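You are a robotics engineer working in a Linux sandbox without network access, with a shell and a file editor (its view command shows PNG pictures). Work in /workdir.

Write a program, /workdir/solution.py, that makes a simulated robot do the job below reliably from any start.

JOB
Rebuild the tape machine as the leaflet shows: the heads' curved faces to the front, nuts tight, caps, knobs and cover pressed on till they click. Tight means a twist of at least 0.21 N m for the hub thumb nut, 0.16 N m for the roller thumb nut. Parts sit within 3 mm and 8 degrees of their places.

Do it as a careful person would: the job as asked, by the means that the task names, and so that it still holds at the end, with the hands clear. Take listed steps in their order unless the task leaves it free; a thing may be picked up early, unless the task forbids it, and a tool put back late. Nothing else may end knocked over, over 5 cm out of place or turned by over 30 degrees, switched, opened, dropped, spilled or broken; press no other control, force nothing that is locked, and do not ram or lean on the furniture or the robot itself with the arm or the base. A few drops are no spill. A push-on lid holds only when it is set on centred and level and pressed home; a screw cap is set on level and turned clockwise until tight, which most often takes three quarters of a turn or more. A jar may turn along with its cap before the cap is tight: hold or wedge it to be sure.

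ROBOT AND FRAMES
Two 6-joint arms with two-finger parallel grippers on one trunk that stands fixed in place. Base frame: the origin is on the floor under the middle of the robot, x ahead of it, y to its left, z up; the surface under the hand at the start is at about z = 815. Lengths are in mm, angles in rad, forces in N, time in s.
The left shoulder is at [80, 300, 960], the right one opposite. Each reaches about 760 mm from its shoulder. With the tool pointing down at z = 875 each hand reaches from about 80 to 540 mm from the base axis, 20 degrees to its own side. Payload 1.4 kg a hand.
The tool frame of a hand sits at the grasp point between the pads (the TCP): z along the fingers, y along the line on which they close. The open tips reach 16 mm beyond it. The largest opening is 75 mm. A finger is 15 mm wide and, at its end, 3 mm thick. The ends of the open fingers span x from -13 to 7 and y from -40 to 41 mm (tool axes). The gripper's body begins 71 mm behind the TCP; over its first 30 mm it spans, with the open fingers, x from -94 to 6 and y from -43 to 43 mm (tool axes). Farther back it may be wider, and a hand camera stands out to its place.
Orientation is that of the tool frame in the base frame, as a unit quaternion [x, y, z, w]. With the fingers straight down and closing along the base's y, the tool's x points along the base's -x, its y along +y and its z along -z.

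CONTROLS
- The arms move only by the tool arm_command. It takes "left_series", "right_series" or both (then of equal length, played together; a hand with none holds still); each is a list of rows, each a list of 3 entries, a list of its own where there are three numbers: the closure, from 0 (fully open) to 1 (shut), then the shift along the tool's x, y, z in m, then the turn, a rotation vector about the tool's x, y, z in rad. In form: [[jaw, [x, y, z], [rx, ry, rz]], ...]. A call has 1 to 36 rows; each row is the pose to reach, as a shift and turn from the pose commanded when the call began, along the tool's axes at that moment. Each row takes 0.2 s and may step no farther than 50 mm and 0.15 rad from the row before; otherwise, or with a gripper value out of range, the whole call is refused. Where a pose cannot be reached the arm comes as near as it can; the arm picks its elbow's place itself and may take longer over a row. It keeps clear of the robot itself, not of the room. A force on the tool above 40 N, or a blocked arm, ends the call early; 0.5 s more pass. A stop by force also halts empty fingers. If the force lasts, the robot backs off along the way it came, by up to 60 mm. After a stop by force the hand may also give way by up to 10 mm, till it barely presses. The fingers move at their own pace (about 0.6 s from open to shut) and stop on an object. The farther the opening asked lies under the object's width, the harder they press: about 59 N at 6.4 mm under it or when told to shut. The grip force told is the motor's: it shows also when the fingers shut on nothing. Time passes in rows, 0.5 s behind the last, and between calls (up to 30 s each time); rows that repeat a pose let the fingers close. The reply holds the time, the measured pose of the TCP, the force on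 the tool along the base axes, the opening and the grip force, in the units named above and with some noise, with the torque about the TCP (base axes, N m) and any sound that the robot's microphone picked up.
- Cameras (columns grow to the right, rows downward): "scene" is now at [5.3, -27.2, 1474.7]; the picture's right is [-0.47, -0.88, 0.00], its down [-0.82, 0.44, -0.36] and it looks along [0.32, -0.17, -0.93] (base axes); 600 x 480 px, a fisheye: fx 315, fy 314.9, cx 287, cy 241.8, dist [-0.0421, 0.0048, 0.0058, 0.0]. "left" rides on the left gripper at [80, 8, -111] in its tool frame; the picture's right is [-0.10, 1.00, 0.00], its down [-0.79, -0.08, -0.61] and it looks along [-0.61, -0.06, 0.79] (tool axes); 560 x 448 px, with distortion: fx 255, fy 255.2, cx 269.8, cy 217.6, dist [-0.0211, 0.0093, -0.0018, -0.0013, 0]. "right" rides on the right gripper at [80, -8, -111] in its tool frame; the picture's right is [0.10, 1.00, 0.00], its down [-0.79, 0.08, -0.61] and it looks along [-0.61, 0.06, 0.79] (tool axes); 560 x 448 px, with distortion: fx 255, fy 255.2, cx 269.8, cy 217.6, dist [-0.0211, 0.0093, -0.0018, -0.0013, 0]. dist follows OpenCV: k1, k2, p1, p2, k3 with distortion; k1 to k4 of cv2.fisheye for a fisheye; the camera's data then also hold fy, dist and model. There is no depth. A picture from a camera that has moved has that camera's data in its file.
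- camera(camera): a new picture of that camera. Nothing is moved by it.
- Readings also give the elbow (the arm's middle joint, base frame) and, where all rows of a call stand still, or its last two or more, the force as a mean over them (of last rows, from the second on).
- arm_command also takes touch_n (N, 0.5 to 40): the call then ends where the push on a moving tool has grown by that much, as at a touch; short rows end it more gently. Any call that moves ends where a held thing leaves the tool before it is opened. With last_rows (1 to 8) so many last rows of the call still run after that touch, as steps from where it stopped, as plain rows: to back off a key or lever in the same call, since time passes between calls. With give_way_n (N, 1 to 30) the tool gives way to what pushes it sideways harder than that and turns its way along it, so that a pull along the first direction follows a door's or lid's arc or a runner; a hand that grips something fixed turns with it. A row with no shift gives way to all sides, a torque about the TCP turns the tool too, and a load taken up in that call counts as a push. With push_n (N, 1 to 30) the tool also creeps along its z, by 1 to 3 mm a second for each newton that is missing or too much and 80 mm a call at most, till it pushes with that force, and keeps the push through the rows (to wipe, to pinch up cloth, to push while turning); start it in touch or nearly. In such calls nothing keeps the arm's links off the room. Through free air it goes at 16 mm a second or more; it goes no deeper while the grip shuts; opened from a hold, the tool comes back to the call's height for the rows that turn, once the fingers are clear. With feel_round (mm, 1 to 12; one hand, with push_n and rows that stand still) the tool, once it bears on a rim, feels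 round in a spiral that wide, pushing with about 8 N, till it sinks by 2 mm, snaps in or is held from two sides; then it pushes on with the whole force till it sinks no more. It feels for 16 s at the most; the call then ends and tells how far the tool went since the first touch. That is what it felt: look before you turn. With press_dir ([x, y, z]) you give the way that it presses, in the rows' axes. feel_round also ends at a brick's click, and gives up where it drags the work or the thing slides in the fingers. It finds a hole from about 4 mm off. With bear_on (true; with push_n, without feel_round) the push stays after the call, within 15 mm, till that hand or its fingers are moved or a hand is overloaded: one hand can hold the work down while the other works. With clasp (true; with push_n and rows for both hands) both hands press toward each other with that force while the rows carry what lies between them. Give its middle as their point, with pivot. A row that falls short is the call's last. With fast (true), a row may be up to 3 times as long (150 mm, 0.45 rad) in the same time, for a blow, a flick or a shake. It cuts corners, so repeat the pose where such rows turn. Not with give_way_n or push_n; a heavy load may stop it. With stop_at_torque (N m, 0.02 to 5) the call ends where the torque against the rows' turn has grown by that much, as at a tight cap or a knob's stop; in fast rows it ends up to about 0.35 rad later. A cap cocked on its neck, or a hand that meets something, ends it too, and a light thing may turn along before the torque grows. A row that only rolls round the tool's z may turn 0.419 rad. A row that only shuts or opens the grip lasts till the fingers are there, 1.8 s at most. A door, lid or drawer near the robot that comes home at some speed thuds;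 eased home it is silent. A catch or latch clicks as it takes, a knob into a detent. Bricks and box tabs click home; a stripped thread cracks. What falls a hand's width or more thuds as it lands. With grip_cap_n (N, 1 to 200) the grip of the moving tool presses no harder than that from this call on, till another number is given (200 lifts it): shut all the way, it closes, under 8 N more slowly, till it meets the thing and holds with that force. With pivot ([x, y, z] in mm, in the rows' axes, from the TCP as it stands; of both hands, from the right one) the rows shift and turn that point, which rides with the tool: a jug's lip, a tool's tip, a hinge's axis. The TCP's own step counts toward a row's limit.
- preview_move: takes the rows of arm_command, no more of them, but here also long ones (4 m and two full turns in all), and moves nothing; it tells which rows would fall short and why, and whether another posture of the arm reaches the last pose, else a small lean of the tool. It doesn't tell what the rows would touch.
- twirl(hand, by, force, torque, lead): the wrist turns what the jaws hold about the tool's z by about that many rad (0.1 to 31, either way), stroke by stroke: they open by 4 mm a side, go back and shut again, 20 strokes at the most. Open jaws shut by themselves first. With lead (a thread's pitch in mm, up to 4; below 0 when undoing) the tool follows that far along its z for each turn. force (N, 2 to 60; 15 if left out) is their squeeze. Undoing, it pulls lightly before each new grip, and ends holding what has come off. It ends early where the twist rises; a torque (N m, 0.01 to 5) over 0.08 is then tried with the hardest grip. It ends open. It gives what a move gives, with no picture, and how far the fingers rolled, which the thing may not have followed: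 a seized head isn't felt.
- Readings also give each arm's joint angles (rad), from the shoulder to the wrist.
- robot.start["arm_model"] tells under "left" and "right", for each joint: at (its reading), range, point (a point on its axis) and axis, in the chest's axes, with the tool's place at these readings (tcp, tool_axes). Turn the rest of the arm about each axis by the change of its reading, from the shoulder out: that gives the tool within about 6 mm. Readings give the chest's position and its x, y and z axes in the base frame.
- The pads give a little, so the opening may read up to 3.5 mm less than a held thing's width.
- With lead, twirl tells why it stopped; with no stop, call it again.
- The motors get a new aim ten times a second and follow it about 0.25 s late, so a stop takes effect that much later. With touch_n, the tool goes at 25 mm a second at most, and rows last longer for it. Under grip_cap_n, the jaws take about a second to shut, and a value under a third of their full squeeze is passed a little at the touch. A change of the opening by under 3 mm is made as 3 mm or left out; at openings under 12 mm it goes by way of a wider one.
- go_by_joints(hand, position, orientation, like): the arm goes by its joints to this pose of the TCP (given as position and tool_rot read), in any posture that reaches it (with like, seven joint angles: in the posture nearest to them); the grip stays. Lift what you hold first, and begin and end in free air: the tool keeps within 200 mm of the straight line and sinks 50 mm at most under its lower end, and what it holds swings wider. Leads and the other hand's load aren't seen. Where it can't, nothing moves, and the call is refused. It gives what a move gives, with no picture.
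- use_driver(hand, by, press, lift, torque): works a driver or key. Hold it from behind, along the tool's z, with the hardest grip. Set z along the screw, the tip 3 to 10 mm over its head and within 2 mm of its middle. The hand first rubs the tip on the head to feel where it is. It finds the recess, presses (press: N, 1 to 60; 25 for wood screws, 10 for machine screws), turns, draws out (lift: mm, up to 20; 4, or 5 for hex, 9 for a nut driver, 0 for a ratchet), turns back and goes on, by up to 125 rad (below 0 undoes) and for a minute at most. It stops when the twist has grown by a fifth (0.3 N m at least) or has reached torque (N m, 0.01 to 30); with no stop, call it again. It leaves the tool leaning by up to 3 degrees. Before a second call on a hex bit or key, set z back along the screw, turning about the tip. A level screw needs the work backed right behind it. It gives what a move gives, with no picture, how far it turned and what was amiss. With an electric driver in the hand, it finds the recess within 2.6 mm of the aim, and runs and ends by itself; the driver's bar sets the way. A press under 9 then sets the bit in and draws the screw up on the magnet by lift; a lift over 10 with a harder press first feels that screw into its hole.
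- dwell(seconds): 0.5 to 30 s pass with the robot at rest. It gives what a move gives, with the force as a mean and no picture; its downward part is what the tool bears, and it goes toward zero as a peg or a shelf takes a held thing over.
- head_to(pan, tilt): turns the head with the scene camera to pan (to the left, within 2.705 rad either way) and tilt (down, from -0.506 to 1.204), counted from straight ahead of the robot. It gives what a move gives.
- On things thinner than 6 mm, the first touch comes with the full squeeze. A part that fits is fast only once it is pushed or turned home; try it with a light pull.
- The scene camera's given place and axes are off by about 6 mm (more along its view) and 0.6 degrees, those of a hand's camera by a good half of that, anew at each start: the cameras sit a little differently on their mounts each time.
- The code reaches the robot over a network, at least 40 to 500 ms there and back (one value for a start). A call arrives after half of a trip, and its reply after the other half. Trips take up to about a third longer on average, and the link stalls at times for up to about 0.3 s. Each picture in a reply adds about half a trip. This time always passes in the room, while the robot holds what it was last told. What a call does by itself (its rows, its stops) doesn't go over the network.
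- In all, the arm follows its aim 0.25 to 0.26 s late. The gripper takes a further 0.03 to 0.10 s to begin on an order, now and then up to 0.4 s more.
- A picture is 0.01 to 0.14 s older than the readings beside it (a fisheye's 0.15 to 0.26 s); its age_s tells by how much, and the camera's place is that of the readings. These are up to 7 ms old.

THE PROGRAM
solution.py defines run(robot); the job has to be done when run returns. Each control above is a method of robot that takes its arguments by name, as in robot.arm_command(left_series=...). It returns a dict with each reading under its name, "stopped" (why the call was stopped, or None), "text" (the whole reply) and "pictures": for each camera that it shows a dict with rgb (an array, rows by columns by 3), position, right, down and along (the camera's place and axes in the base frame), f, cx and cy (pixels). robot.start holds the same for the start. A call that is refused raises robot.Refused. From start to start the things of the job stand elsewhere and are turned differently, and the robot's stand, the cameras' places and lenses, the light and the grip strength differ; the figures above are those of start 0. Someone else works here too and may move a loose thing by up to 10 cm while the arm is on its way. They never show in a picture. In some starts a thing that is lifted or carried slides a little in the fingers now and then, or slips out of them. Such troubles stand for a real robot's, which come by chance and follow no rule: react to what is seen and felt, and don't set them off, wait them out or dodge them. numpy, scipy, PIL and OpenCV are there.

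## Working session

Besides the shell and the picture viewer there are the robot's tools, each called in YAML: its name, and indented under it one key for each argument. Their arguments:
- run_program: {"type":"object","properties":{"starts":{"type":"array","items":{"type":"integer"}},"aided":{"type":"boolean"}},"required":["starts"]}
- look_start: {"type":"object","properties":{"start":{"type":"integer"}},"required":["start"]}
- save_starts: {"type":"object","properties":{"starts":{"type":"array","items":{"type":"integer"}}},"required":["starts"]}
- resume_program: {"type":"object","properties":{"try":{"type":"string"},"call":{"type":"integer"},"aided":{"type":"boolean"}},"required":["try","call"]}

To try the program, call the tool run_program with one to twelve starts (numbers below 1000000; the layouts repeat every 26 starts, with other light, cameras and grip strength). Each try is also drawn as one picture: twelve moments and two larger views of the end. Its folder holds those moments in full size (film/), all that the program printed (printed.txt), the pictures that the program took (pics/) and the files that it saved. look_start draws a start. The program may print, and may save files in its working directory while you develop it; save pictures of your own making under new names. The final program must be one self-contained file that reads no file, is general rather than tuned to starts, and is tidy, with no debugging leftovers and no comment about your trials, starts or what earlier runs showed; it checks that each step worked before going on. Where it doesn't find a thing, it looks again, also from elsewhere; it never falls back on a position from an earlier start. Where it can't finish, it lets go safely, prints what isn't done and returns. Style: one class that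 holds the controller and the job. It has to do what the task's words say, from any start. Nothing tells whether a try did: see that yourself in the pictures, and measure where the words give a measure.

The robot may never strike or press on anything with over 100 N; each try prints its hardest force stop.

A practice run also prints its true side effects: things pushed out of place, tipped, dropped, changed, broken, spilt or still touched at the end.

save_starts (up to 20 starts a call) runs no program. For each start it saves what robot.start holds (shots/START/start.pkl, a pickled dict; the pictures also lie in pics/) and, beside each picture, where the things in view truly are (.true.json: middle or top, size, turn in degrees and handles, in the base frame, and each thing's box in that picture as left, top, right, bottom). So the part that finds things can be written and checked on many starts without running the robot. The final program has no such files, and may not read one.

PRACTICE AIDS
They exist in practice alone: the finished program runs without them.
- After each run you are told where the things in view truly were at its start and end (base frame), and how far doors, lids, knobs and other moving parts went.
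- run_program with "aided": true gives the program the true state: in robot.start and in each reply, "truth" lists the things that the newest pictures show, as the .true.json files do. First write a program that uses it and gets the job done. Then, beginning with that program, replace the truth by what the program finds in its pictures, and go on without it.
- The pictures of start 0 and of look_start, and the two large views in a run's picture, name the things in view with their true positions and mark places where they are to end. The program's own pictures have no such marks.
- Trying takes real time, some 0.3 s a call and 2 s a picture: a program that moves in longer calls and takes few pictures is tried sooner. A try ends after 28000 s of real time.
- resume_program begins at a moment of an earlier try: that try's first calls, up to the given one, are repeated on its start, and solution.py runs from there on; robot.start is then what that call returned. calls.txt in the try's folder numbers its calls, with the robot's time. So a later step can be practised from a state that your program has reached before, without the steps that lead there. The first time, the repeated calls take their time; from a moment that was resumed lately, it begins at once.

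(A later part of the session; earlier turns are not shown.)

```bash
cd /workdir/dev; cat src/40_models.py; cat src/30_cam.py
```

```text
# ------------------------------------------------------------------------------------------------------------ solids
# A solid is an upright box with rounded corners: x, y, yaw, half depth, half width, corner radius, foot, top.

def block(x, y, deep, wide, foot, top, yaw=0.0):
    return [x, y, yaw, deep, wide, 0, foot, top]


def cylinder(x, y, radius, foot, top):
    return [x, y, 0, 0, 0, radius, foot, top]


def distances(points, solids, most=20.0):
    """How far points are from the nearest solid, up to a limit; below 0 inside."""
    x, y, z = points.reshape(-1, 3).T.copy()
    nearest = np.full(len(x), float(most))
    for cx, cy, yaw, deep, wide, radius, foot, top in solids:
        reach = np.hypot(deep, wide) + radius + most
        near = np.flatnonzero((z < top + most) & (np.abs(x - cx) < reach) & (np.abs(y - cy) < reach))
        if len(near):
            dx, dy = x[near] - cx, y[near] - cy
            along = np.abs(dx * np.cos(yaw) + dy * np.sin(yaw)) - deep
            across = np.abs(dy * np.cos(yaw) - dx * np.sin(yaw)) - wide
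            gap = corner_distance(corner_distance(along, across) - radius, np.maximum(foot - z[near], z[near] - top))
            nearest[near] = np.minimum(nearest[near], gap)
    return nearest.reshape(points.shape[:-1])


def corner_distance(first, second):
    return np.hypot(np.maximum(first, 0), np.maximum(second, 0)) + np.minimum(np.maximum(first, second), 0)


def first_hits(origins, directions, solids, margin=0.0):
    """How far rays run before they enter one of the solids, each taken as a box."""
    origins, directions = np.broadcast_arrays(origins, directions)
    nearest = np.full(origins.shape[:-1], np.inf)
    for x, y, yaw, deep, wide, radius, foot, top in solids:
        axes, half = about(2, yaw), np.array([deep + 0.9 * radius, wide + 0.9 * radius, (top - foot) / 2]) + margin
        pace = 1 / (directions @ axes + 1e-12)
        middle, spread = (((x, y, (foot + top) / 2) - origins) @ axes) * pace, half * np.abs(pace)
        enter, leave = (middle - spread).max(-1), (middle + spread).min(-1)
        nearest = np.where((enter < leave) & (leave > 0), np.minimum(nearest, enter), nearest)
    return nearest


def unblocked(points, eye, solids, margin=0.5, slack=3.0):
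    """Whether points are seen from a place.  What lies within the slack in front of a point doesn't count."""
    return first_hits(eye, unit(points - eye), solids, margin) > np.linalg.norm(points - eye, axis=-1) - slack


def machine_solids():
    """The case, its keys, the head plate, the meters, the tabs that fix it to the table, and the posts."""
    return ([block(0, 0, 125, 200, TABLE, 1), block(-126, -93, 5, 63, -36, -24), block(-40, 0, 17, 50, 0, 4),
             block(60, 0, 17.5, 57.5, 0, 4)] + [block(130, y, 11, 16, TABLE, TABLE + 4) for y in (120, -120)]
            + [cylinder(*place, radius, 0, height) for places, radius, height in POSTS for place in places])


def part_solids(kind, frame):
    x, y, z = frame[:3, 3]
    if kind.box:
        return [block(x, y, *kind.box, z, z + kind.height, heading_of(frame))]
    return [cylinder(x, y, kind.radius, z, z + kind.height)]


def part_hull(kind):
    """Points round a part's foot and top."""
    if kind.box:
        steps = np.linspace(-1, 1, 11)
        rim = np.vstack([vectors(*pair, 0) for s in (1, -1) for pair in ((steps, s), (s, steps))]) * (*kind.box, 0)
    else:
        rim = circle(20) * kind.radius
    return np.vstack([rim, rim + kind.height * UP])


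# ------------------------------------------------------------------------------------------------------------- parts

def turned_hull(kind, axes):
    """Points round a part's outline when it is turned by these axes."""
    hull = part_hull(kind) if kind.box else np.vstack([circle(20) * radius + height * UP for radius, height, _ in kind.profile])
    return hull @ axes.T


def resting(kind, axes):
    """The pose of a part, turned by these axes, that rests on the ground with its middle over the origin."""
    hull = turned_hull(kind, axes)
    return pose(-np.r_[(hull.min(0) + hull.max(0))[:2] / 2, hull[:, 2].min()], axes)


def fallen_kinds(kind):
    """The ways in which a part may lie after a fall, each as a kind of its own.  One with a flange lies aslant."""
    rolls, slant = [1] if kind is COVER else range(4 if kind.box else 1), 0.23 * (kind.name == "hub adaptor")
    turns = [about(1, QUARTER + slant) @ about(2, roll * QUARTER) for roll in rolls] + [about(1, np.pi)] * (kind.name not in SAME_BOTH_WAYS)
    for axes in turns:
        deep, wide, height = np.ptp(turned_hull(kind, axes), axis=0) / (2, 2, 1)
        box = (deep, wide) if kind.box or axes[2, 2] > -0.5 else None
        waist = height / 2 if box and not kind.box else height - kind.floor
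        yield Record(**{**vars(kind), "attitude": resting(kind, axes), "box": box, "radius": np.hypot(*box) if box else wide,
                        "height": height, "waist": waist, "grip": 2 * wide, "floor": 0.0})


FALLEN = {kind: list(fallen_kinds(kind)) for kind in KINDS.values()}


def swollen(frame, kind, share):
    """A part's pose, with its size changed about its middle: outlines never show a size quite truly."""
    share = np.asarray(share)[..., None]
    return frame @ pose(-share * UP * kind.height / 2, (1 + share[..., None]) * np.eye(3))


def new_part(kind, frame):
    """A thing that has been seen.  Its votes tell how well each kind has fitted it."""
    return Record(kind=kind, pose=frame, in_hand=None, seat=None, seated=False, handy=False, moves=0, failures=0,
                  votes={}, sharpness=0.0, looks=0, handled=False)


def apart(first, second):
    """Under 1 where two sightings lie so near that they must be of one thing."""
    small, large = sorted((first, second), key=lambda thing: thing.kind.radius)
    outside = distances(small.pose[:3, 3] + 7 * UP, part_solids(large.kind, large.pose))
    return min(np.linalg.norm((small.pose - large.pose)[:3, 3]) / 26, 0.5 + outside / 12)


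def head_front(across):
    """The x of a head's curved face."""
    return -11.5 + 6 * np.abs(across / 11.5) ** 2.4


def prism_edges(corners, creases, height, eye, step):
    """The edges of an upright prism, its corners given clockwise, that are seen from a place."""
    edges, following = [], np.roll(corners, -1, 0)
    outward = unit(np.cross(UP, following - corners))
    facing = ((eye - corners) * outward).sum(1) > 0
    for first, last, normal, crease, seen, seen_before in zip(corners, following, outward, creases, facing, np.roll(facing, 1)):
        count = max(1, round(np.linalg.norm(last - first) / step))
        edges += [straight_edge(first + z * UP, last + z * UP, count, normal)
                  for z, end_seen in ((height, eye[2] > height), (0, eye[2] < 0)) if seen or end_seen]
        if seen != seen_before or (seen and crease):
            edges.append(straight_edge(first, first + height * UP, round(height / step), unit(first)))
    return edges


def part_edges(kind, eye):
    """The edges of a part that are seen from a place in its frame."""
    if kind is not kind.upright:
        edges = part_edges(kind.upright, carried(inverse(kind.attitude), eye[None])[0])
        edges[:, :9] = edges[:, :9] @ np.kron(np.eye(3), kind.attitude[:3, :3].T)
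        edges[:, :3] += kind.attitude[:3, 3]
        return edges
    if not kind.box:
        return turned_edges(kind.profile, eye)
    corners = vectors([1, 1, -1, -1], [1, -1, -1, 1], 0) * (*kind.box, 0)
    if kind is COVER:
        mouth = corners - np.sign(corners) * COVER_WALL
        return np.vstack(prism_edges(corners, [True] * 4, kind.height, eye, 4)
                         + [straight_edge(a, b, int(np.linalg.norm(a - b) / 4), -a - b) for a, b in zip(mouth, np.roll(mouth, 1, 0)) if eye[2] < 0])
    across, ring = np.linspace(-12, 12, 9), circle(12)
    corners = np.vstack([corners[:2], vectors(np.minimum(head_front(across), -5.5), across, 0)])
    edges = prism_edges(corners, np.abs(corners[:, 1]) == 12, kind.height, eye, 2)
    edges += [straight_edge((-5.5, -11, z), (-5.5, 11, z), 11, (-1, 0, 0)) for z in (0, kind.height) if (eye[2] - z) * (z - 1) > 0]
    for first, last in zip(corners[[-1, 0, 1]] + HEAD_SEAM * UP, corners[:3] + HEAD_SEAM * UP):
        if unit(eye - first) @ unit(np.cross(UP, last - first)) > 0.55:
            edges.append(straight_edge(first, last, 16, UP, (0.33, 0.33, 0.33), 1))
    return np.vstack(edges + [edge_samples(2.6 * ring + (*hole, 0), np.cross(ring, UP), ring) for hole in HEAD_HOLES if unit(eye)[2] < -0.3])


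def turned_edges(profile, eye):
    """The outline and the creases of a turned part that are seen from a place."""
    radii, heights, creases = profile.T
    normals, edges = unit(np.c_[np.diff(heights), -np.diff(radii)]), []
    for i in range(1, len(profile) - 1):
        ring = circle(int(radii[i] * 2.2) + 10)
        below, above = ((ring @ eye - radii[i]) * out + (eye[2] - heights[i]) * up > 0 for out, up in normals[i - 1:i + 1])
        ring = ring[(below != above) | (below & (creases[i] > 0))]
        edges.append(edge_samples(ring * radii[i] + heights[i] * UP, np.cross(ring, UP), ring))
        for sense in (1, -1) if radii[i] == radii[i + 1] and heights[i + 1] > heights[i] + 2 else ():
            out = about(2, sense * np.arccos(min(1, radii[i] / np.hypot(*eye[:2])))) @ unit(eye * (1, 1, 0))
            edges.append(straight_edge(out * radii[i] + heights[i] * UP, out * radii[i] + heights[i + 1] * UP,
                                       int((heights[i + 1] - heights[i]) / 2), out))
    edges, outer = np.vstack(edges), slice(2, np.argmax(heights) + 1)
    rays = edges[:, None, :3] + unit(eye - edges[:, :3])[:, None] * np.arange(1.0, 50)[:, None]
    girth = np.interp(rays[..., 2], (heights + 1e-6 * np.arange(len(heights)))[outer], radii[outer], 0, 0)
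    return edges[(np.hypot(rays[..., 0], rays[..., 1]) > girth - 0.15).all(1)]


# ----------------------------------------------------------------------------------------------------------- gripper

FINGER = np.array([  # along the tool's z: the x of the finger's sloping edge, and its thickness
    (12.2, -8.65, 2.5), (5.2, -15.1, 3.74), (-1.8, -20.4, 5.0), (-11.8, -26.55, 6.74), (-21.8, -33.1, 10.8), (-41.8, -58, 19.2),
    (-52, -95, 27), (-60, -95, 32), (-75, -95, 32)])
FINGER_FLAT = 6.65
FINGER_TIP = 15.2


def finger_edges(opening):
    """The fingers' outlines as the hand's own camera sees them."""
    edges, (z, x, thick), grey = [], FINGER.T, (0.33, 0.33, 0.33)
    for side in (1, -1):
        pad = opening / 2 + 0.5
        for points, outward in ((vectors(x, side * pad, z)[:5], -side), (vectors(FINGER_FLAT, side * (pad + thick), z)[:6], side)):
            edges += [straight_edge(a, b, 6, (0, outward, 0), grey) for a, b in zip(points, points[1:])]
    return np.vstack(edges)


def gripper_bodies(opening):
    """Convex pieces that cover the gripper in its camera's picture."""
    bodies = [np.array([(x, y, z) for x in (-97, 9) for y in (-48, 48) for z in (-60, -150)], float)]
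    for side in (1, -1):
        layers = [[(x, side * (opening / 2 + y), z + 3 * (z > 10)) for x in (slope, FINGER_FLAT) for y in (0, thick + 1)]
                  for z, slope, thick in FINGER]
        bodies += [np.array(upper + lower) for upper, lower in zip(layers, layers[1:])]
    return bodies


def finger_points():
    """Points on the shut fingers, each with the side (1 or -1) that it opens to."""
    points = []
    for z in (FINGER_TIP, 10, 5, 0, -6, -12, -20, -29, -40, -52, -62, -74):
        slope, thick = (np.interp(-z, -FINGER[:, 0], FINGER[:, i]) for i in (1, 2))
        points += [(x, side * y, z, side) for side in (1, -1) for x in np.linspace(slope, FINGER_FLAT, 5 if z > -10 else 7)
                   for y in ((0, thick) if x in (slope, FINGER_FLAT) or z > 0 else (thick,))]
    return np.array(points, float)


FINGER_POINTS = finger_points()
HAND_BALLS = np.array([(x, y, z, 14) for x in np.linspace(-83, -6, 5) for y in np.linspace(-32, 32, 4) for z in (-76, -94)]
                      + [(-44, 0, z, 36) for z in (-125, -160, -195)]
                      + [(80, 0, -115, 20), (55, 0, -118, 14), (30, 0, -118, 14)], float)


def grip_width(kind, heading=0.0):
    """How wide a part is between pads that close across a heading in its frame."""
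    if not kind.box:
        return np.full(np.shape(heading), kind.grip)
    (deep, wide), cos, sin = kind.box, np.abs(np.cos(heading)) + 1e-9, np.abs(np.sin(heading)) + 1e-9
    return 2 * np.minimum(deep * sin + wide * cos, np.minimum((deep + 10 * cos) / sin, (wide + 10 * sin) / cos))


def holds(kind, heading, pitch, style):
    """Tool poses in a part's frame, their ways out, the widths gripped, and whether both pads get hold of it."""
    width, lean = grip_width(kind, heading), abs(style.lean)
    lowest = kind.floor + 2 + (style.spare / 2 + 2.5) * np.sin(lean)
    highest = kind.waist - (5 + width * np.sin(lean)) / np.cos(lean)
    usual = max(3.0, kind.waist - 18.0)
    tips = np.maximum(highest if style.shallow else np.minimum(usual - width * np.sin(lean), highest), lowest)
    leaning = about(2, heading) @ about(0, style.lean)
    above_tips = FINGER_TIP * np.cos(pitch) + np.maximum(FINGER_FLAT * np.sin(pitch), FINGER[0, 1] * np.sin(pitch))
    shift = max(style.shift * (3 + 0.35 * kind.radius), -np.inf if kind.box else -7.5)
    place = vectors(shift - 1 - 7 * pitch, (tips + kind.height) / 2 * np.sin(style.lean),
                    width / 2 * np.sin(lean) + tips * np.cos(lean) + above_tips)
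    out = vectors(-style.slant * np.tan(pitch), 0, 1) * (kind.height + 12 - tips)[..., None]
    place, out = ((leaning @ vector[..., None])[..., 0] for vector in (place, out))
    tools, width = pose(place, leaning @ about(1, np.pi - pitch)), width * np.cos(lean) + (kind.height - tips) * np.sin(lean)
    if kind is COVER:
        x, y, z = np.moveaxis(carried(inverse(tools), part_hull(kind)), -1, 0)
        passed = (z < FINGER_TIP) & (x < FINGER_FLAT + 11) & (x > np.interp(-z, -FINGER[:, 0], FINGER[:, 1]) - 11)
        width = np.maximum(width, 2 * np.abs(y * passed).max(-1))
    return tools, out, width, highest >= lowest


def off_the_ground(tools):
    """Tool poses, each raised so far that its fingertips clear the ground."""
    return raised(tools, np.maximum(2.5 - carried(tools, FINGER_POINTS[:, :3])[..., 2].min(-1), 0))


def rake_hold(pitch):
    """The tool's pose on the head cover when that is held by one end, to serve as a rake."""
    return pose((0, 35, 24), tool_axes(np.pi / 2, pitch)) @ pose(-PAD)


def rake_stances(kind):
    """Poses of the cover, hanging just over the table, whose lower end pushes along x at the origin; and their costs."""
    quarter, tilt, lean, aside = (a.ravel() for a in np.meshgrid(
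        np.arange(4) * np.pi / 2, np.arange(-3, 5) * 0.11, np.arange(-3, 4) * 0.12, (0, 6, -6, 12, -12)))
    frames = pose(axes=about(2, quarter) @ about(1, lean) @ about(0, np.pi / 2 + tilt))
    points = carried(frames, vectors(*np.meshgrid(np.linspace(-1, 1, 7) * COVER.box[0], np.arange(7) * 5 - COVER.box[1],
                                                  np.linspace(0, COVER.height, 7))).reshape(-1, 3))
    lowest = points[..., 2].min(1)
    heights = points[..., 2] - lowest[:, None] + RAKE_GAP
    front, low = np.where(heights < kind.height + 3, points[..., 0], -np.inf).max(1), heights < 11
    left, right = (np.where(low, side * points[..., 1], -np.inf).max(1) for side in (1, -1))
    overhang, margin = front - np.where(low, points[..., 0], -np.inf).max(1), (left + right) / 2 - np.abs(aside)
    costs = (tilt / 0.3) ** 2 + (lean / 0.3) ** 2 + (overhang / 5) ** 2 + (np.maximum(17 - margin, 0) / 7) ** 2
    return (pose(vectors(-front, aside + (right - left) / 2, RAKE_GAP - lowest)) @ frames)[margin > 4], costs[margin > 4]


def entry_height(seat):
    """How far above its seat a part's foot comes clear of what it is set over."""
    if np.abs(seat[:2, 3] - (-40, 0)).max() < 1 and seat[2, 3] == 0:
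        return 28.0
    return max(height for places, _, height in POSTS for place in places if np.hypot(*(seat[:2, 3] - place)) < 8) - seat[2, 3]


def top_level(touches):
    """The height of the touches that have not sunk in."""
    heights = np.array(touches)[:, 2]
    return np.median(heights[heights > heights.max() - SUNK_IN])


class Trouble(Exception):
    """A step did not go as it should."""

# ----------------------------------------------------------------------------------------------------------- cameras

def pixels(view, points):
    """Where points given in the camera's own frame appear in its picture."""
    x, y, z = np.moveaxis(points, -1, 0)
    k = view.distortion
    if view.fisheye:
        radius = np.hypot(x, y) + 1e-9
        angle = np.arctan2(radius, z)
        scale = angle * np.polyval([k[3], k[2], k[1], k[0], 1], angle ** 2) / radius
        return np.stack([x * scale, y * scale], -1) * view.focal + view.centre
    depth = np.maximum(z, np.hypot(x, y) / 3 + 1e-9)
    x, y = x / depth, y / depth
    r2 = x * x + y * y
    scale = 1 + r2 * (k[0] + r2 * (k[1] + r2 * k[4]))
    return np.stack([x * scale + 2 * k[2] * x * y + k[3] * (r2 + 2 * x * x),
                     y * scale + 2 * k[3] * x * y + k[2] * (r2 + 2 * y * y)], -1) * view.focal + view.centre


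def project(view, points):
    return pixels(view, (points - view.pose[:3, 3]) @ view.pose[:3, :3])


def sample(image, spots):
    flat = spots.reshape(-1, 2).astype(np.float32)
    rows = np.resize(flat, (len(flat) // 512 + 1, 512, 2))
    values = cv2.remap(image, rows, None, cv2.INTER_LINEAR, borderMode=cv2.BORDER_CONSTANT)
    return values.reshape(-1, *image.shape[2:])[:len(flat)].reshape(spots.shape[:-1] + image.shape[2:])


def in_sight(view, points, hidden=None):
    spots = np.round(project(view, points)).astype(int)
    rows, columns = view.image.shape[:2]
    inside = (spots > 3).all(-1) & (spots < (columns - 4, rows - 4)).all(-1)
    hidden = view.hidden if hidden is None else hidden
    return inside & (hidden[np.clip(spots[..., 1], 0, rows - 1), np.clip(spots[..., 0], 0, columns - 1)] == 0)


def outlines(view, bodies, margin=0):
    """A mask of what convex bodies, each given by its corners, cover in the picture."""
    mask = np.zeros(view.image.shape[:2], np.uint8)
    for corners in bodies:
        if ((corners - view.pose[:3, 3]) @ view.pose[:3, 2]).max() > 0:
            hull = cv2.convexHull(np.round(project(view, corners) * 8).astype(np.int32))
            cv2.fillConvexPoly(mask, hull, 1, shift=3)
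    return cv2.dilate(mask, cv2.getStructuringElement(cv2.MORPH_ELLIPSE, (2 * margin + 1,) * 2))


def plan_grid(low, high, step, height):
    return vectors(np.arange(low[0], high[0], step)[:, None], np.arange(low[1], high[1], step)[None], height)


# ------------------------------------------------------------------------------------------------------ edge fitting
# An edge sample is a row of: place (3), direction along the edge (3), direction to its outer side (3), the weights of
# red, green and blue in what rises toward that side (3; all 0: any change of colour), and 1 for a thin dark line.

def edge_samples(places, along, outward, colour=(0, 0, 0), line=0):
    columns = [np.broadcast_to(np.asarray(c, float), np.shape(places)) for c in (places, along, outward, colour)]
    return np.column_stack(columns + [np.full(len(places), line)])


def straight_edge(first, last, count, outward, colour=(0, 0, 0), line=0):
    first, last = np.array(first, float), np.array(last, float)
    return edge_samples(first + np.outer((np.arange(count) + 0.5) / count, last - first), unit(last - first),
                        outward, colour, line)


def deck_edges(eye):
    """The edges of the deck that are seen from a place, sampled the more closely the nearer they are."""
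    red, blue, grey, cool = (1, 0, 0), (0, 0, 1), np.array([0.3, 0.5, 0.2]), (-1, 0, 1)
    edges = [straight_edge((124.3, -182, 0), (124.3, 182, 0), 180, (-1, 0, 0), red),
             straight_edge((-124.7, -182, 0), (-124.7, 182, 0), 180, (1, 0, 0), red)]
    blocks = [(-40.1, 0, 16.93, 49.94, 0, 3.56, blue)]
    for side in (1, -1):
        blocks += [(59.9, side * 29.94, 17.24, 27.27, 0, 3.69, grey), (59.96, side * 29.94, 15.15, 25.2, 2.71, 2.71, -grey)]
        for y, near, far, count, sense, colour in ((187.52, 0, 1.44, 120, -1, blue), (199.64, 1.44, TABLE + 5, 60, 1, cool)):
            z = near if side * eye[1] < y else far
            edges.append(straight_edge((-120, side * y, z), (120, side * y, z), count, (0, side * sense, 0), colour))
        ring = circle(120)
        edges.append(edge_samples(ring * 35.83 + (55, side * 115, 0), np.cross(ring, UP), ring, grey, 1))
    for x, y, deep, wide, foot, top, colour in blocks:
        for side in (1, -1):
            z = foot if side * (eye[0] - x) > deep else top
            edges.append(straight_edge((x + side * deep, y - wide + 2.5, z), (x + side * deep, y + wide - 2.5, z),
                                       int(wide / 0.8), (side, 0, 0), colour))
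            z = foot if side * (eye[1] - y) > wide else top
            edges.append(straight_edge((x - deep + 2.5, y + side * wide, z), (x + deep - 2.5, y + side * wide, z),
                                       int(deep / 0.7), (0, side, 0), colour))
    edges = np.vstack(edges)
    return edges[np.arange(len(edges)) % np.clip(np.round(np.linalg.norm(edges[:, :3] - eye, axis=1) / 75), 1, 3) == 0]


def edges_in_picture(view, edges, frame):
    """The samples' pixels and outward normals, for edges given in a frame."""
    spots, ahead, outside = (project(view, carried(frame, edges[:, :3] + step))
                             for step in (0, 0.3 * edges[:, 3:6], 0.3 * edges[:, 6:9]))
    normals = unit(ahead - spots)[:, ::-1] * (-1, 1)
    return spots, normals * np.where(((outside - spots) * normals).sum(1) < 0, -1, 1)[:, None]


def seek_edges(view, edges, spots, normals, reach):
    """Along each normal: how far off the edge lies, in pixels, and how strong it is."""
    steps = np.arange(-reach - 3, reach + 3.01, 0.5)
    lines = spots[:, None] + steps[:, None] * normals[:, None]
    across = (normals[:, ::-1] * (-1, 1))[:, None]
    profile = sum(sample(view.image, lines + k * across) for k in (-1, 0, 1)) / 3
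    level = gaussian_filter1d(profile.mean(2), 5, axis=1) + 15
    slope = gaussian_filter1d(profile, 1.4, axis=1, order=1) * 6
    colour = edges[:, None, 9:12]
    response = np.where(colour.any(2), (slope * colour).sum(2), np.sqrt((slope ** 2).mean(2)))
    groove = gaussian_filter1d((profile * colour).sum(2), 1.6, axis=1, order=2) * 60
    response, steps = (np.where(edges[:, 12:] > 0, groove, response) / level)[:, 5:-5], steps[6:-6]
    before, here, after = response[:, :-2], response[:, 1:-1], response[:, 2:]
    peak = (here >= before) & (here > after)
    best = np.argmax(np.where(peak, np.minimum(here, 0.5) * np.exp(-(steps / reach) ** 2), -1), 1)
    before, here, after, peak = (a[np.arange(len(best)), best] for a in (before, here, after, peak))
    return steps[best] + 0.25 * np.clip((before - after) / np.minimum(before - 2 * here + after, -1e-6), -1, 1), here * peak


def fit_edges(view, edges_for, frame_for, spread, start=None, hidden=None, reaches=(8, 5, 3, 2)):
    """Fit parameters, expected at 0 with a covariance of spread, so that a body's edges lie on those in the picture.

    frame_for gives the body's pose for parameters; edges_for gives its edges for the camera's place in its frame.
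    """
    prior = np.linalg.inv(spread)
    values = np.zeros(len(prior)) if start is None else np.array(start, float)
    nudges = np.sqrt(np.diag(spread)) * 1e-3
    fit = Record(values=values, spread=spread, hits=0, seen=0, share=0.0, information=0 * prior)
    for reach in reaches:
        frame = frame_for(values)
        edges = edges_for((inverse(frame) @ view.pose)[:3, 3])
        edges = edges[in_sight(view, carried(frame, edges[:, :3]), hidden)]
        if len(edges) < 8:
            return fit
        spots, normals = edges_in_picture(view, edges, frame)
        offsets, strengths = seek_edges(view, edges, spots, normals, reach)
        found = spots + offsets[:, None] * normals
        for _ in range(4):
            trials = values + np.vstack([0 * nudges, np.diag(nudges)])
            misses = ((found - project(view, carried(frame_for(trials), edges[:, :3]))) * normals).sum(-1)
            slopes = (misses[0] - misses[1:]) / nudges[:, None]
            weights = (strengths > 0.1) / (1 + (misses[0] / max(0.6, reach / 2 - 0.5)) ** 2) ** 2 / 0.6 ** 2
            information = (slopes * weights) @ slopes.T
            values = values + np.linalg.solve(information + prior, slopes @ (weights * misses[0]) - prior @ values)
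    hits = int(((np.abs(misses[0]) < 1) & (strengths > 0.1)).sum())
    return Record(values=values, spread=np.linalg.inv(information + prior), hits=hits, seen=len(edges),
                  share=hits / len(edges), information=information)


def search_edges(view, edges, frame_for, spread):
    """A first guess for fit_edges when the body may be far from where it is expected."""
    edges = edges[(edges[:, 12] == 0) & in_sight(view, carried(frame_for(np.zeros(len(spread))), edges[:, :3]), 0 * view.hidden)]
    best = np.zeros((1, len(spread)))
    if len(edges) < 8:
        return best[0]
    edges = edges[::1 + len(edges) // 200]
    normals = edges_in_picture(view, edges, frame_for(best[0]))[1]
    random = np.random.default_rng(0)
    for blur, scale, count, kept in ((4, 1.1, 4000, 30), (3, 0.4, 2500, 15), (2, 0.2, 1500, 5), (1.3, 0.08, 800, 1)):
        image = cv2.GaussianBlur(view.image, (0, 0), blur)
        gain = (view.hidden == 0)[..., None] * blur * 0.3 / (image.mean(2, keepdims=True) + 15)
        trials = best[random.integers(len(best), size=count)]
        trials = trials + scale * random.normal(size=trials.shape) @ np.linalg.cholesky(spread).T
        spots = project(view, carried(frame_for(trials), edges[:, :3]))
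        right, down = ((sample((cv2.Sobel(image, -1, *order) * gain).astype(np.float32), spots) * edges[:, 9:12]).sum(2)
                       for order in ((1, 0), (0, 1)))
        match = right * normals[:, 0] + down * normals[:, 1] - 1.5 * np.abs(right * normals[:, 1] - down * normals[:, 0])
        best = trials[np.argsort(-np.clip(match, 0, 0.6).sum(1))[:kept]]
    return best[0]
```

```bash
cd /workdir/dev; cat src/60_plan.py; cat e11.py ec.py e8.py t87.py
```

```text
    # ------------------------------------------------------------------------------------------------------ planning

    def solids(self, without=None, fixed=True):
        return self.fixtures * fixed + [solid for part in self.parts if part is not without and part.in_hand is None
                                        for solid in part_solids(part.kind, part.pose)]

    def solids_at_turn(self, part):
        """The solids as they will stand when the leaflet comes to a part."""
        names = list(SEATS)
        turn = names.index(part.kind.name)
        return (self.fixtures + [solid for name in names[:turn] for seat in SEATS[name] for solid in part_solids(KINDS[name], pose(seat))]
                + [solid for other in self.parts if other is not part and other.in_hand is None and names.index(other.kind.name) >= turn
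                   for solid in part_solids(other.kind, other.pose)])

    def reaches(self, places):
        """How far places are from each arm's foot, on the level."""
        return np.array([np.linalg.norm((places - carried(arm.base, arm.foot[None]))[:, :2], axis=1) for arm in self.arms.values()])

    def walls(self):
        return [solid for solid in self.fixtures if solid[7] > TABLE + 30 and solid[4] > 100]

    @staticmethod
    def clearance(arm, angles, opening, solids, load=None, most=12.0):
        """How near the arm, the hand and points that it carries come to any solid.  Fingertips may go nearer to tops."""
        tools = true_tool(arm, angles)
        fingers = FINGER_POINTS[:, :3] + vectors(0, np.multiply.outer(opening, FINGER_POINTS[:, 3] / 2), 0)
        points = carried(tools, fingers) + np.outer(FINGER_POINTS[:, 2] > -1, 3 * UP)
        if load is not None:
            points = np.concatenate([points, carried(tools, load) + 3 * UP], -2)
        joints = carried(arm.base, arm_frames(arm, angles)[1])
        links = np.einsum("lj,njk->nlk", [[0, 1, 0, 0], [0, .6, .4, 0], [0, .3, .7, 0], [0, 0, 1, 0], [0, 0, 0, 1]], joints)
        gaps = distances(np.concatenate([carried(tools, HAND_BALLS[:, :3]), links], -2), solids, most + 45)
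        return np.min([distances(points, solids, most).min(-1), (gaps - np.r_[HAND_BALLS[:, 3], [45] * 5]).min(-1),
                       body_room(arm, angles) - 1], 0)

    def rate(self, arm, tools, outs, openings, solids, limits=np.inf):
        """The cost of having the tool at poses and of leaving them by the ways out; endless where it is over the limits."""
        angles, away = angles_for(arm, tools), angles_for(arm, pose(outs) @ tools)
        room = np.minimum(joint_room(arm, angles), joint_room(arm, away))
        costs = (np.maximum(0.3 - room, 0) / 0.13) ** 2 + 2 * (1 + tools[:, 2, 2]) + 0.15 * angles[:, 5] ** 2
        open_ = np.flatnonzero((room > 0.03) & (costs < limits))
        gaps, openings = np.zeros(len(tools)), np.broadcast_to(openings, len(tools))
        gaps[open_] = 12
        for share in (0.0, 1.0, 0.3, 0.6):
            if len(open_):
                way = angles[open_] + share * (away - angles)[open_]
                gaps[open_] = np.minimum(gaps[open_], self.clearance(arm, way, openings[open_], solids))
                open_ = open_[gaps[open_] > LEAST_GAP]
        return np.where(gaps > LEAST_GAP, costs + (np.maximum(7 - gaps, 0) / 2.2) ** 2, np.inf)

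    def picks(self, kind, frame, solids, most=1e3, styles=STYLES):
        """The best grips on a standing part, one for each hand and way of holding it."""
        heading, pitch = (a.ravel() for a in np.meshgrid(HEADINGS, PITCHES))
        sides = np.round(heading / (np.pi / 2), 2) % 4 * bool(kind.box)
        middle, best = frame[:3, 3] + kind.height / 2 * UP, {}
        for style in styles:
            limit = min([pick.cost + RELAY_COST for pick in best.values()] + [most])
            if style.cost > limit - 3:
                break
            tools, outs, widths, firm = holds(kind, heading, pitch, style)
            openings = widths + style.spare + 3 * (sides % 1 > 0)
            extra = np.where(firm & (openings <= FULL_OPENING), style.cost + 3 * (sides % 1 > 0), np.inf)
            tools_there, outs = frame @ tools, outs @ frame[:3, :3].T
            for arm in self.arms.values():
                blind = ~unblocked(middle, (tools_there @ arm.mount)[:, :3, 3] + outs, self.walls())
                costs = self.rate(arm, tools_there, outs, openings, solids, limit - extra) + extra + 2 * blind
                for i in np.flatnonzero(costs < limit):
                    key = (arm.hand, sides[i], pitch[i], style.lean, style.shift, style.shallow)
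                    if key not in best or costs[i] < best[key].cost:
                        best[key] = Record(arm=arm, cost=costs[i], hold=tools[i], out=outs[i], width=widths[i], blind=blind[i],
                                           opening=openings[i], shift=style.shift, weak=style.shallow or abs(style.shift) == 1,
                                           square=sides[i] % 1 == 0 and style.lean == 0)
        return sorted(best.values(), key=lambda pick: pick.cost)

    def best_put(self, arm, hold, width, frames, rise, solids, extra=0.0):
        """Of a part's possible poses, the one that a hand with this hold sets it in best."""
        costs = self.rate(arm, frames @ hold, np.tile(rise * UP, (len(frames), 1)), width + 6, solids) + extra
        return Record(cost=costs.min(), frame=frames[np.argmin(costs)])

    def best_seating(self, arm, hold, width, kind, seat, solids):
        if kind is not kind.upright:
            return Record(cost=0 if abs((inverse(kind.attitude) @ hold)[2, 1]) < 0.1 else np.inf)
        yaws = {"head cover": [0, np.pi]}.get(kind.name, [0] if kind.box else HEADINGS)
        grazing = (max(0.0, pitch_of(hold) - 0.4) / 0.16) ** 2
        return self.best_put(arm, hold, width, seat @ pose(axes=about(2, yaws)), entry_height(seat) + 8, solids, grazing)

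    def direct_move(self, picks, kind, seat, solids):
        """The cheapest of the grips that let a part be seated as it is held."""
        best = Record(cost=np.inf, pick=None, direct=True)
        for pick in picks:
            if pick.square and pick.cost < best.cost:
                cost = pick.cost + 9 * pick.weak + self.best_seating(pick.arm, pick.hold, pick.width, kind, seat, solids).cost
                if cost < best.cost:
                    best = Record(cost=cost, pick=pick, direct=True)
        return best

    def free_spots(self, radius, solids, near, panel=True, count=12):
        """The best places on the table, and on the panel, to stand something of a radius on."""
        spots = np.vstack([plan_grid((-240, -440), (160, 441), 20, TABLE).reshape(-1, 3)]
                          + [plan_grid((-100, -170), (105, 171), 10, 0.0).reshape(-1, 3)] * panel)
        room = distances(spots + 2.5 * UP, [solid for solid in solids if solid[7] > 2 or TABLE < solid[7] < 0], 70)
        room = np.minimum(room, np.where(spots[:, 2] == 0, (DECK_HALF - (0, 12) - np.abs(spots[:, :2])).min(1) + 12,
                                         distances(spots + 5 * UP, self.fixtures[:1], 200) - 30)) - min(radius, 30)
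        unseen = self.spots[self.sharpness < 0.25]
        room[~self.on_table(spots, 80) | (spots[:, 2] < 0) & (cKDTree(unseen).query(spots)[0] < 40 + radius)] = 0
        reaches = self.reaches(spots)
        costs = (np.maximum((reaches.max(0) if panel else reaches.min(0)) - 440, 0) / 40 + np.maximum(30 - room, 0) / 6
                 + (spots[:, 2] < 0) + np.linalg.norm(spots - near, axis=1) / 300)
        chosen = []
        for i in np.argsort(costs):
            if room[i] > 12 and len(chosen) < count and all(np.linalg.norm(spots[i] - other) > 280 / count ** 0.5 for other in chosen):
                chosen.append(spots[i])
        return np.reshape(chosen, (-1, 3))

    def waiting_places(self, part, seat, panel=True, raker=None):
        """Poses from which a part is easily taken to its seat, or by a given hand as a rake, and what that costs."""
        kind, solids = part.kind, self.solids(without=part)
        spots = self.free_spots((kind.box or [kind.radius])[0] + 3, solids, seat[:3, 3], panel, 70 if raker else 12)
        frames = pose(spots[:, None], about(2, HEADINGS[::2 if raker else 6] if kind.box else [0.0])).reshape(-1, 4, 4)
        hulls, low = carried(frames, part_hull(kind)), frames[:, 2, 3] < 0
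        gaps = [distances(hulls + 2.5 * UP, [solid for solid in solids if solid[7] > level + 2]).min(1) for level in (TABLE, 0)]
        frames = frames[np.where(low, gaps[0] > 8, (gaps[1] > 8) & (np.abs(hulls[..., :2]) < DECK_HALF - (0, 13)).all((1, 2)))]
        if not len(frames):
            raise Trouble(f"there is no room to stand the {kind.name}")
        if raker:
            plain = np.min([self.rake_costs(raker, frames, solids, pitch) for pitch in (0.0, 0.4)], (0, 2))
            far = 40 + self.reaches(frames[:, :3, 3])[HANDS.index(raker.hand)] / 10
            return frames, np.min([self.rake_costs(raker, frames, solids).min(1), 12 + plain, far], 0)
        onward = []
        for frame in frames:
            picks = self.picks(kind, frame, solids, styles=STYLES[:1])
            onward.append(min(self.direct_move(picks, kind, seat, solids).cost, 14 + picks[0].cost if picks else 30) + 0.5 * (frame[2, 3] < 0))
        turns = pose(axes=about(2, (0, 0.26, -0.26) if kind.box else HEADINGS[::2]))
        return (frames[:, None] @ turns).reshape(-1, 4, 4), np.repeat(onward, len(turns))

    def relay_move(self, part, picks, seat, **options):
        """The cheapest of the grips that let a part be stood in a waiting place."""
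        best, solids = Record(cost=np.inf, pick=None, direct=False), self.solids(without=part)
        frames, onward = self.waiting_places(part, seat, **options)
        for pick in picks[:20]:
            if pick.cost + onward.min() < best.cost:
                put = self.best_put(pick.arm, pick.hold, pick.width, frames, part.kind.height + 10, solids, onward)
                if pick.cost + put.cost < best.cost:
                    best = Record(cost=pick.cost + put.cost, pick=pick, direct=False, frame=put.frame)
        return best

    def plan_move(self, part, seat):
        """The grip for a part's next move: to its seat, or to a place from which it can be taken there better."""
        solids = self.solids(without=part)
        picks = self.picks(part.kind, part.pose, solids)
        plan, detour = self.direct_move(picks, part.kind, seat, solids), RELAY_COST * (1 + part.moves)
        if picks and picks[0].cost + detour + 2 < plan.cost:
            relay = self.relay_move(part, picks, seat)
            if relay.cost + detour < plan.cost:
                return relay
        return plan

    @staticmethod
    def climb(arm, path, height, gaps_at):
        """Lengthen a path of joint angles till the tool is at a height, each step as clear of things as can be."""
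        for _ in range(50):
            tool = true_tool(arm, path[-1])
            if tool[2, 3] >= height:
                break
            trials = angles_for(arm, pose(CLIMB_STEPS[:, :3]) @ tool @ from_twist(CLIMB_STEPS * (0, 0, 0, 1, 1, 1)))
            scores = (CLIMB_STEPS[:, 2] - 25 * np.abs(CLIMB_STEPS[:, 3:]).sum(1)
                      - 100 * np.maximum(0.1 - joint_room(arm, trials), 0))
            if np.argmax(scores) or gaps_at(trials[:1])[0] < 10:
                scores += 2 * np.minimum(gaps_at(trials), 10)
            path.append(trials[np.argmax(scores)])

    def travel(self, arm, goal):
        """Take the tool to a pose through free air.  It comes from above, which leaves the joints the same lag each time."""
        solids, opening, load = self.solids(), max(arm.jaw, arm.opening), self.load_points(arm)

        def gaps_at(angles):
            return self.clearance(arm, np.asarray(angles), opening, solids, load, 22)

        up, down, best = [arm_angles(arm, arm.aim)], [angles_for(arm, goal)], (-np.inf, None)
        self.climb(arm, down, goal[2, 3] + 12, gaps_at)
        for height in (-10, 50, 80, 105, 130, 160, 200, 250):
            for way in (up, down):
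                self.climb(arm, way, height, gaps_at)
            crossing = np.linspace(up[-1], down[-1], 40)
            places, gaps = true_tool(arm, crossing)[:, :3, 3], gaps_at(crossing)
            wanted = np.min([np.minimum(gaps[end] - 1 + 0.2 * np.linalg.norm((places - places[end])[:, :2], axis=1), 20)
                             for end in (0, -1)], 0)
            score = min((gaps - wanted).min(), 0) + 100 * min(gaps.min() - min(gaps[0], gaps[-1], 3), 0)
            if score > best[0]:
                best = (score, np.vstack([up, crossing, down[::-1]]))
            if score == 0:
                break
        path = best[1]
        gaps = gaps_at(path)
        if gaps.min() < min(gaps[0], gaps[-1], 1.5) - 1.5:
            raise Trouble("there is no free way for the hand")
        arm.offset, arm.fell_short = np.eye(4), False
        self.follow(arm, path, np.clip(2.2 * gaps, 10, 45))
        if arm.fell_short or np.linalg.norm((arm.aim - arm.reading)[:3, 3]) > 12:
            arm.aim = arm.told = arm.reading
            self.move_straight(arm, goal, 12)

    def use(self, arm):
        self.working = arm
        for other in self.arms.values():
            if other is not arm:
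                self.park(other)

    def park(self, arm):
        goal = self.parking_angles(arm)
        if np.abs(arm.angles - goal).max() > 0.1:
            self.travel(arm, true_tool(arm, goal))
CASES=[(n,q,s) for n in ('erase head','record head','playback head') for q,s in ((1,0),(1,1),(1,2),(1,3),(2,None))]
CASES+=[(n,1,None) for n in ('pinch roller','capstan sleeve','guide roller','roller thumb nut','roller cap','hub adaptor','hub thumb nut','level knob')]
CASES+=[(n,2,None) for n in ('roller thumb nut','roller cap','reel table','hub adaptor','hub thumb nut','level knob')]+[('head cover',1,None),('head cover',2,None)]
def truth_near(J,name):
    for _,_,r in J.robot.log[::-1][:8]:
        c=[(tuple((np.array(t['centre'])-J.true_deck).round().astype(int).tolist()),t['yaw'],t['tilt']) for t in r.get('truth') or [] if t['name']==name]
        if c: return c
def tip_and_leave(J,arm,quarters,panel):
    part,kind,solids,opening=arm.load,arm.load.kind,J.solids(),min(arm.width+14,FULL_OPENING)
    across=part.in_hand[1,:3]; lying=resting(kind,about(1,quarters*QUARTER)@about(2,np.arctan2(across[0],across[1])))
    first=off_the_ground((lying@inverse(part.in_hand))[None])[0]
    S=J.free_spots(30,solids,J.tool(arm)[:3,3],panel,count=40); spots=pose(S[:,None],about(2,HEADINGS[::2])).reshape(-1,4,4)
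    costs=J.rate(arm,spots@first,np.tile(20*UP,(len(spots),1)),opening,solids)+6*((spots[:,2,3]<0)==panel)
    if costs.min()==np.inf: raise Trouble('no spot')
    spot=spots[np.argmin(costs)]; J.use(arm); J.travel(arm,raised(spot@first,16)); J.shift(arm,raised(spot@first,-4),6)
    J.move_straight(arm,raised(J.relaxed(arm),-1.),15,wait=False); J.set_jaw(arm,opening); arm.load=None; part.in_hand=None
    J.move_straight(arm,raised(J.aimed(arm),70 if kind is COVER else 45),12); J.forget(part,spot)
    say('  LEFT',spot[:3,3].round(),'up is',lying[2,:3].round(),'heading',heading_of(spot).round(2),len(J.robot.log)); return spot
def topple(J,name,quarters,side,panel):
    kind=KINDS[name]
    for attempt in range(4):
        J.take_stock(kind); opts=[]
        for part in J.loose_parts(kind):
            for p in J.picks(kind,part.pose,J.solids(without=part),styles=STYLES[:1]):
                h=np.round(np.arctan2(-p.hold[0,1],p.hold[1,1])/QUARTER)%4
                if p.square: opts.append((p.cost+20*(side is not None and h!=side)+3*abs(pitch_of(p.hold)-0.8),part,p))
        if not opts: return None
        _,part,pick=min(opts,key=lambda o:o[0])
        if J.approach(part,pick): break
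    else: return None
    J.pick_up(part,pick); arm=pick.arm
    if pitch_of(pick.hold)<0.72: J.regrip(arm,0,0.88)
    if quarters==2: J.regrip(arm,1,0.88)
    return tip_and_leave(J,arm,quarters,panel)
def experiment(robot):
    global print,LIMIT
    real=print; print=lambda *a:None; LIMIT=1700
    J=TapeMachineJob(robot); set_layout(J,robot); J.get_ready(); dump(J,'ready'); n=J.layout[0]; say('READY',robot.t,n,report(J))
    k=[0,3,4,7,8,12,13,14,15,16,20,22].index(n)
    for i in range(8):
        name,quarters,side=CASES[(k*5+i)*7%31]; kind=KINDS[name]; panel=(k+i)%3==0
        if robot.t>1400: break
        say('#### CASE',name,quarters,side,panel,robot.t)
        try: spot=topple(J,name,quarters,side,panel)
        except Trouble as t:
            say('  SETUP TROUBLE',t); J.recover(t); continue
        if spot is None: say('  no pick'); continue
        t0=robot.t; seat=pose(SEATS[name][0]); done=False
        for step in range(16):
            try:
                J.take_stock(kind); parts=J.loose_parts(kind); part=min(parts,key=lambda p:np.linalg.norm((p.pose-spot)[:3,3])-1e3*p.handled*(p.moves>0)*(step>0))
                shape=lambda s:s.name[:6]+('' if s is s.upright else str(s.attitude[2,:3].round().astype(int)).replace(' ',''))
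                vs=sorted(part.votes.items(),key=lambda kv:-kv[1])[:3]
                say('  STATE',len(robot.log),shape(part.kind),part.pose[:3,3].round(),'looks',part.looks,len(parts),[(shape(s),round(float(w/vs[0][1]),2)) for s,w in vs[1:]],truth_near(J,name))
                if part.kind is kind and part.looks>=2 and part.in_hand is None: done=True; break
                J.advance(part,seat); spot=part.pose
            except Trouble as t: say('  TROUBLE',robot.t,t); J.recover(t)
        say('#### RESULT',name,quarters,side,done,round(robot.t-t0),truth_near(J,name)); J.lost.clear()
        for p in J.parts: p.looks=0; p.moves=0
    say('END',robot.t)
def check(J,part):
    t=truth_of(J,J.robot,part.kind.name,(part.pose if part.seat is None else part.seat)[:3,3]); return '' if t is None else f'T{t[0].round()} {t[2]}'
TapeMachineJob.check=check
def report(J):
    n,d,T=J.layout; out=[]; used=set()
    for name,x,y,yaw in T:
        if name not in KINDS: continue
        c=np.array([x,y])-d; e,j=min((np.linalg.norm(p.pose[:2,3]-c),j) for j,p in enumerate(J.parts)); p=J.parts[j]
        if e>25: out.append(f"MISS {name}{c.astype(int)}"); continue
        used.add(j)
        if p.kind.name!=name: out.append(f"{name}->{p.kind.name}")
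        elif e>12: out.append(f"off {name} {e:.0f}")
    return '; '.join(out+[f'EXTRA {p.kind.name}{p.pose[:2,3].astype(int)}' for j,p in enumerate(J.parts) if j not in used])
def set_layout(J,robot):
    T=robot.start['truth']
    n=max(LAYOUTS,key=lambda n:sum(any(t['name']==u[0] and abs(t['centre'][0]-u[1])+abs(t['centre'][1]-u[2])<4 for u in LAYOUTS[n][1]) for t in T))
    d,T=LAYOUTS[n]; d=np.array((d[0]-1,d[1]-3)); J.true_deck=np.r_[d,815.]; J.layout=(n,d,T)
def experiment(robot):
    global print,LIMIT
    real=print; print=lambda *a:None; LIMIT=2600
    J=TapeMachineJob(robot); set_layout(J,robot); J.get_ready(); J.clear_awkward_parts(); dump(J,'ready'); say('READY',robot.t,J.layout[0],report(J)); bad=[]
    for name,places,height in LEAFLET_STEPS:
        if any(places==b or name=='head cover' and abs(b[0][0]+43)<1 for b in bad): continue
        try: J.do_step(name,places,height)
        except Exception as e:
            say('FAILED',name,e if isinstance(e,Trouble) else traceback.format_exc()); real('FAILED',name,str(e)[:60]); bad.append(places)
            with suppress(Exception): J.recover(None)
    for a in J.arms.values(): J.park(a)
    J.look_with_head(np.arctan2(*J.deck[1::-1,3]),1.0); say('END',robot.t)
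"""fit every shape to the labelled close views"""
from lib import *
import sys
def fits_for(g):
    J=TapeMachineJob.__new__(TapeMachineJob); J.fixtures=g['fixtures']; J.parts=[]; k=KINDS[g['name']]; out=[]
    for w in g['views']:
        v=Record(**w); v.image=v.image.astype(np.float32); sp=(4,4,np.clip(v.doubt[2],.4,3),.15); row=[]
        for s in [k]+FALLEN[k]:
            f=max((J.fit_standing(v,None,pose(v.start[:3,3]+d,about(2,y)),sp,s) for y in np.arange(12 if s.box else 1)*np.pi/6 for d in (NEIGHBOURS[:1] if s.box else NEIGHBOURS*4)),key=lambda f:1.5*f.hits-.5*f.seen)
            row.append((s,f))
        out.append((v,row))
    return out
def cls(s): return 0 if s is s.upright else 180 if s.attitude[2,2]<-.5 else 90
if __name__=='__main__':
    ims=[]; bad=0; ids=list(map(int,sys.argv[1:])) or range(len(glob.glob('cache/close*'))); R={}
    for i in ids:
        g=pickle.load(open(f'cache/close{i}.pkl','rb')); out=fits_for(g); t=90 if g['tilt'] in range(60,120) else 0 if g['tilt']<20 else 180
        H=np.array([[(f.hits,f.seen) for s,f in row] for v,row in out]); S=[s for s,f in out[0][1]]; W=(1.5*H[...,0]-.5*H[...,1]).sum(0); b=np.argmax(W)
        right=[j for j,s in enumerate(S) if cls(s)==t or t==180 and g['name'] in SAME_BOTH_WAYS and j==0]; r=max(right,key=lambda j:W[j]); o=max((j for j in range(len(S)) if j not in right),key=lambda j:W[j])
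        R[i]=(g['name'],t,H,right)
        if W[r]-W[o]<6*len(out) or sys.argv[1:]: print(i,g['name'],t,g['up'],label(S[r]),H[:,r].tolist(),'vs',label(S[o]),H[:,o].tolist(),'BAD'*bool(W[o]>W[r]))
        bad+=W[o]>W[r]
        if sys.argv[1:]:
            for v,row in (out+out)[:2]: ims+=[overlay(v,row[j][0],row[j][1].pose,size=190,label=f'{i} '+label(S[j])[-7:]) for j in (r,o)]
    print('bad',bad,'of',len(ids))
    if ims: save('m.png',grid(ims,8))
    else: pickle.dump(R,open('att.pkl','wb'))
```

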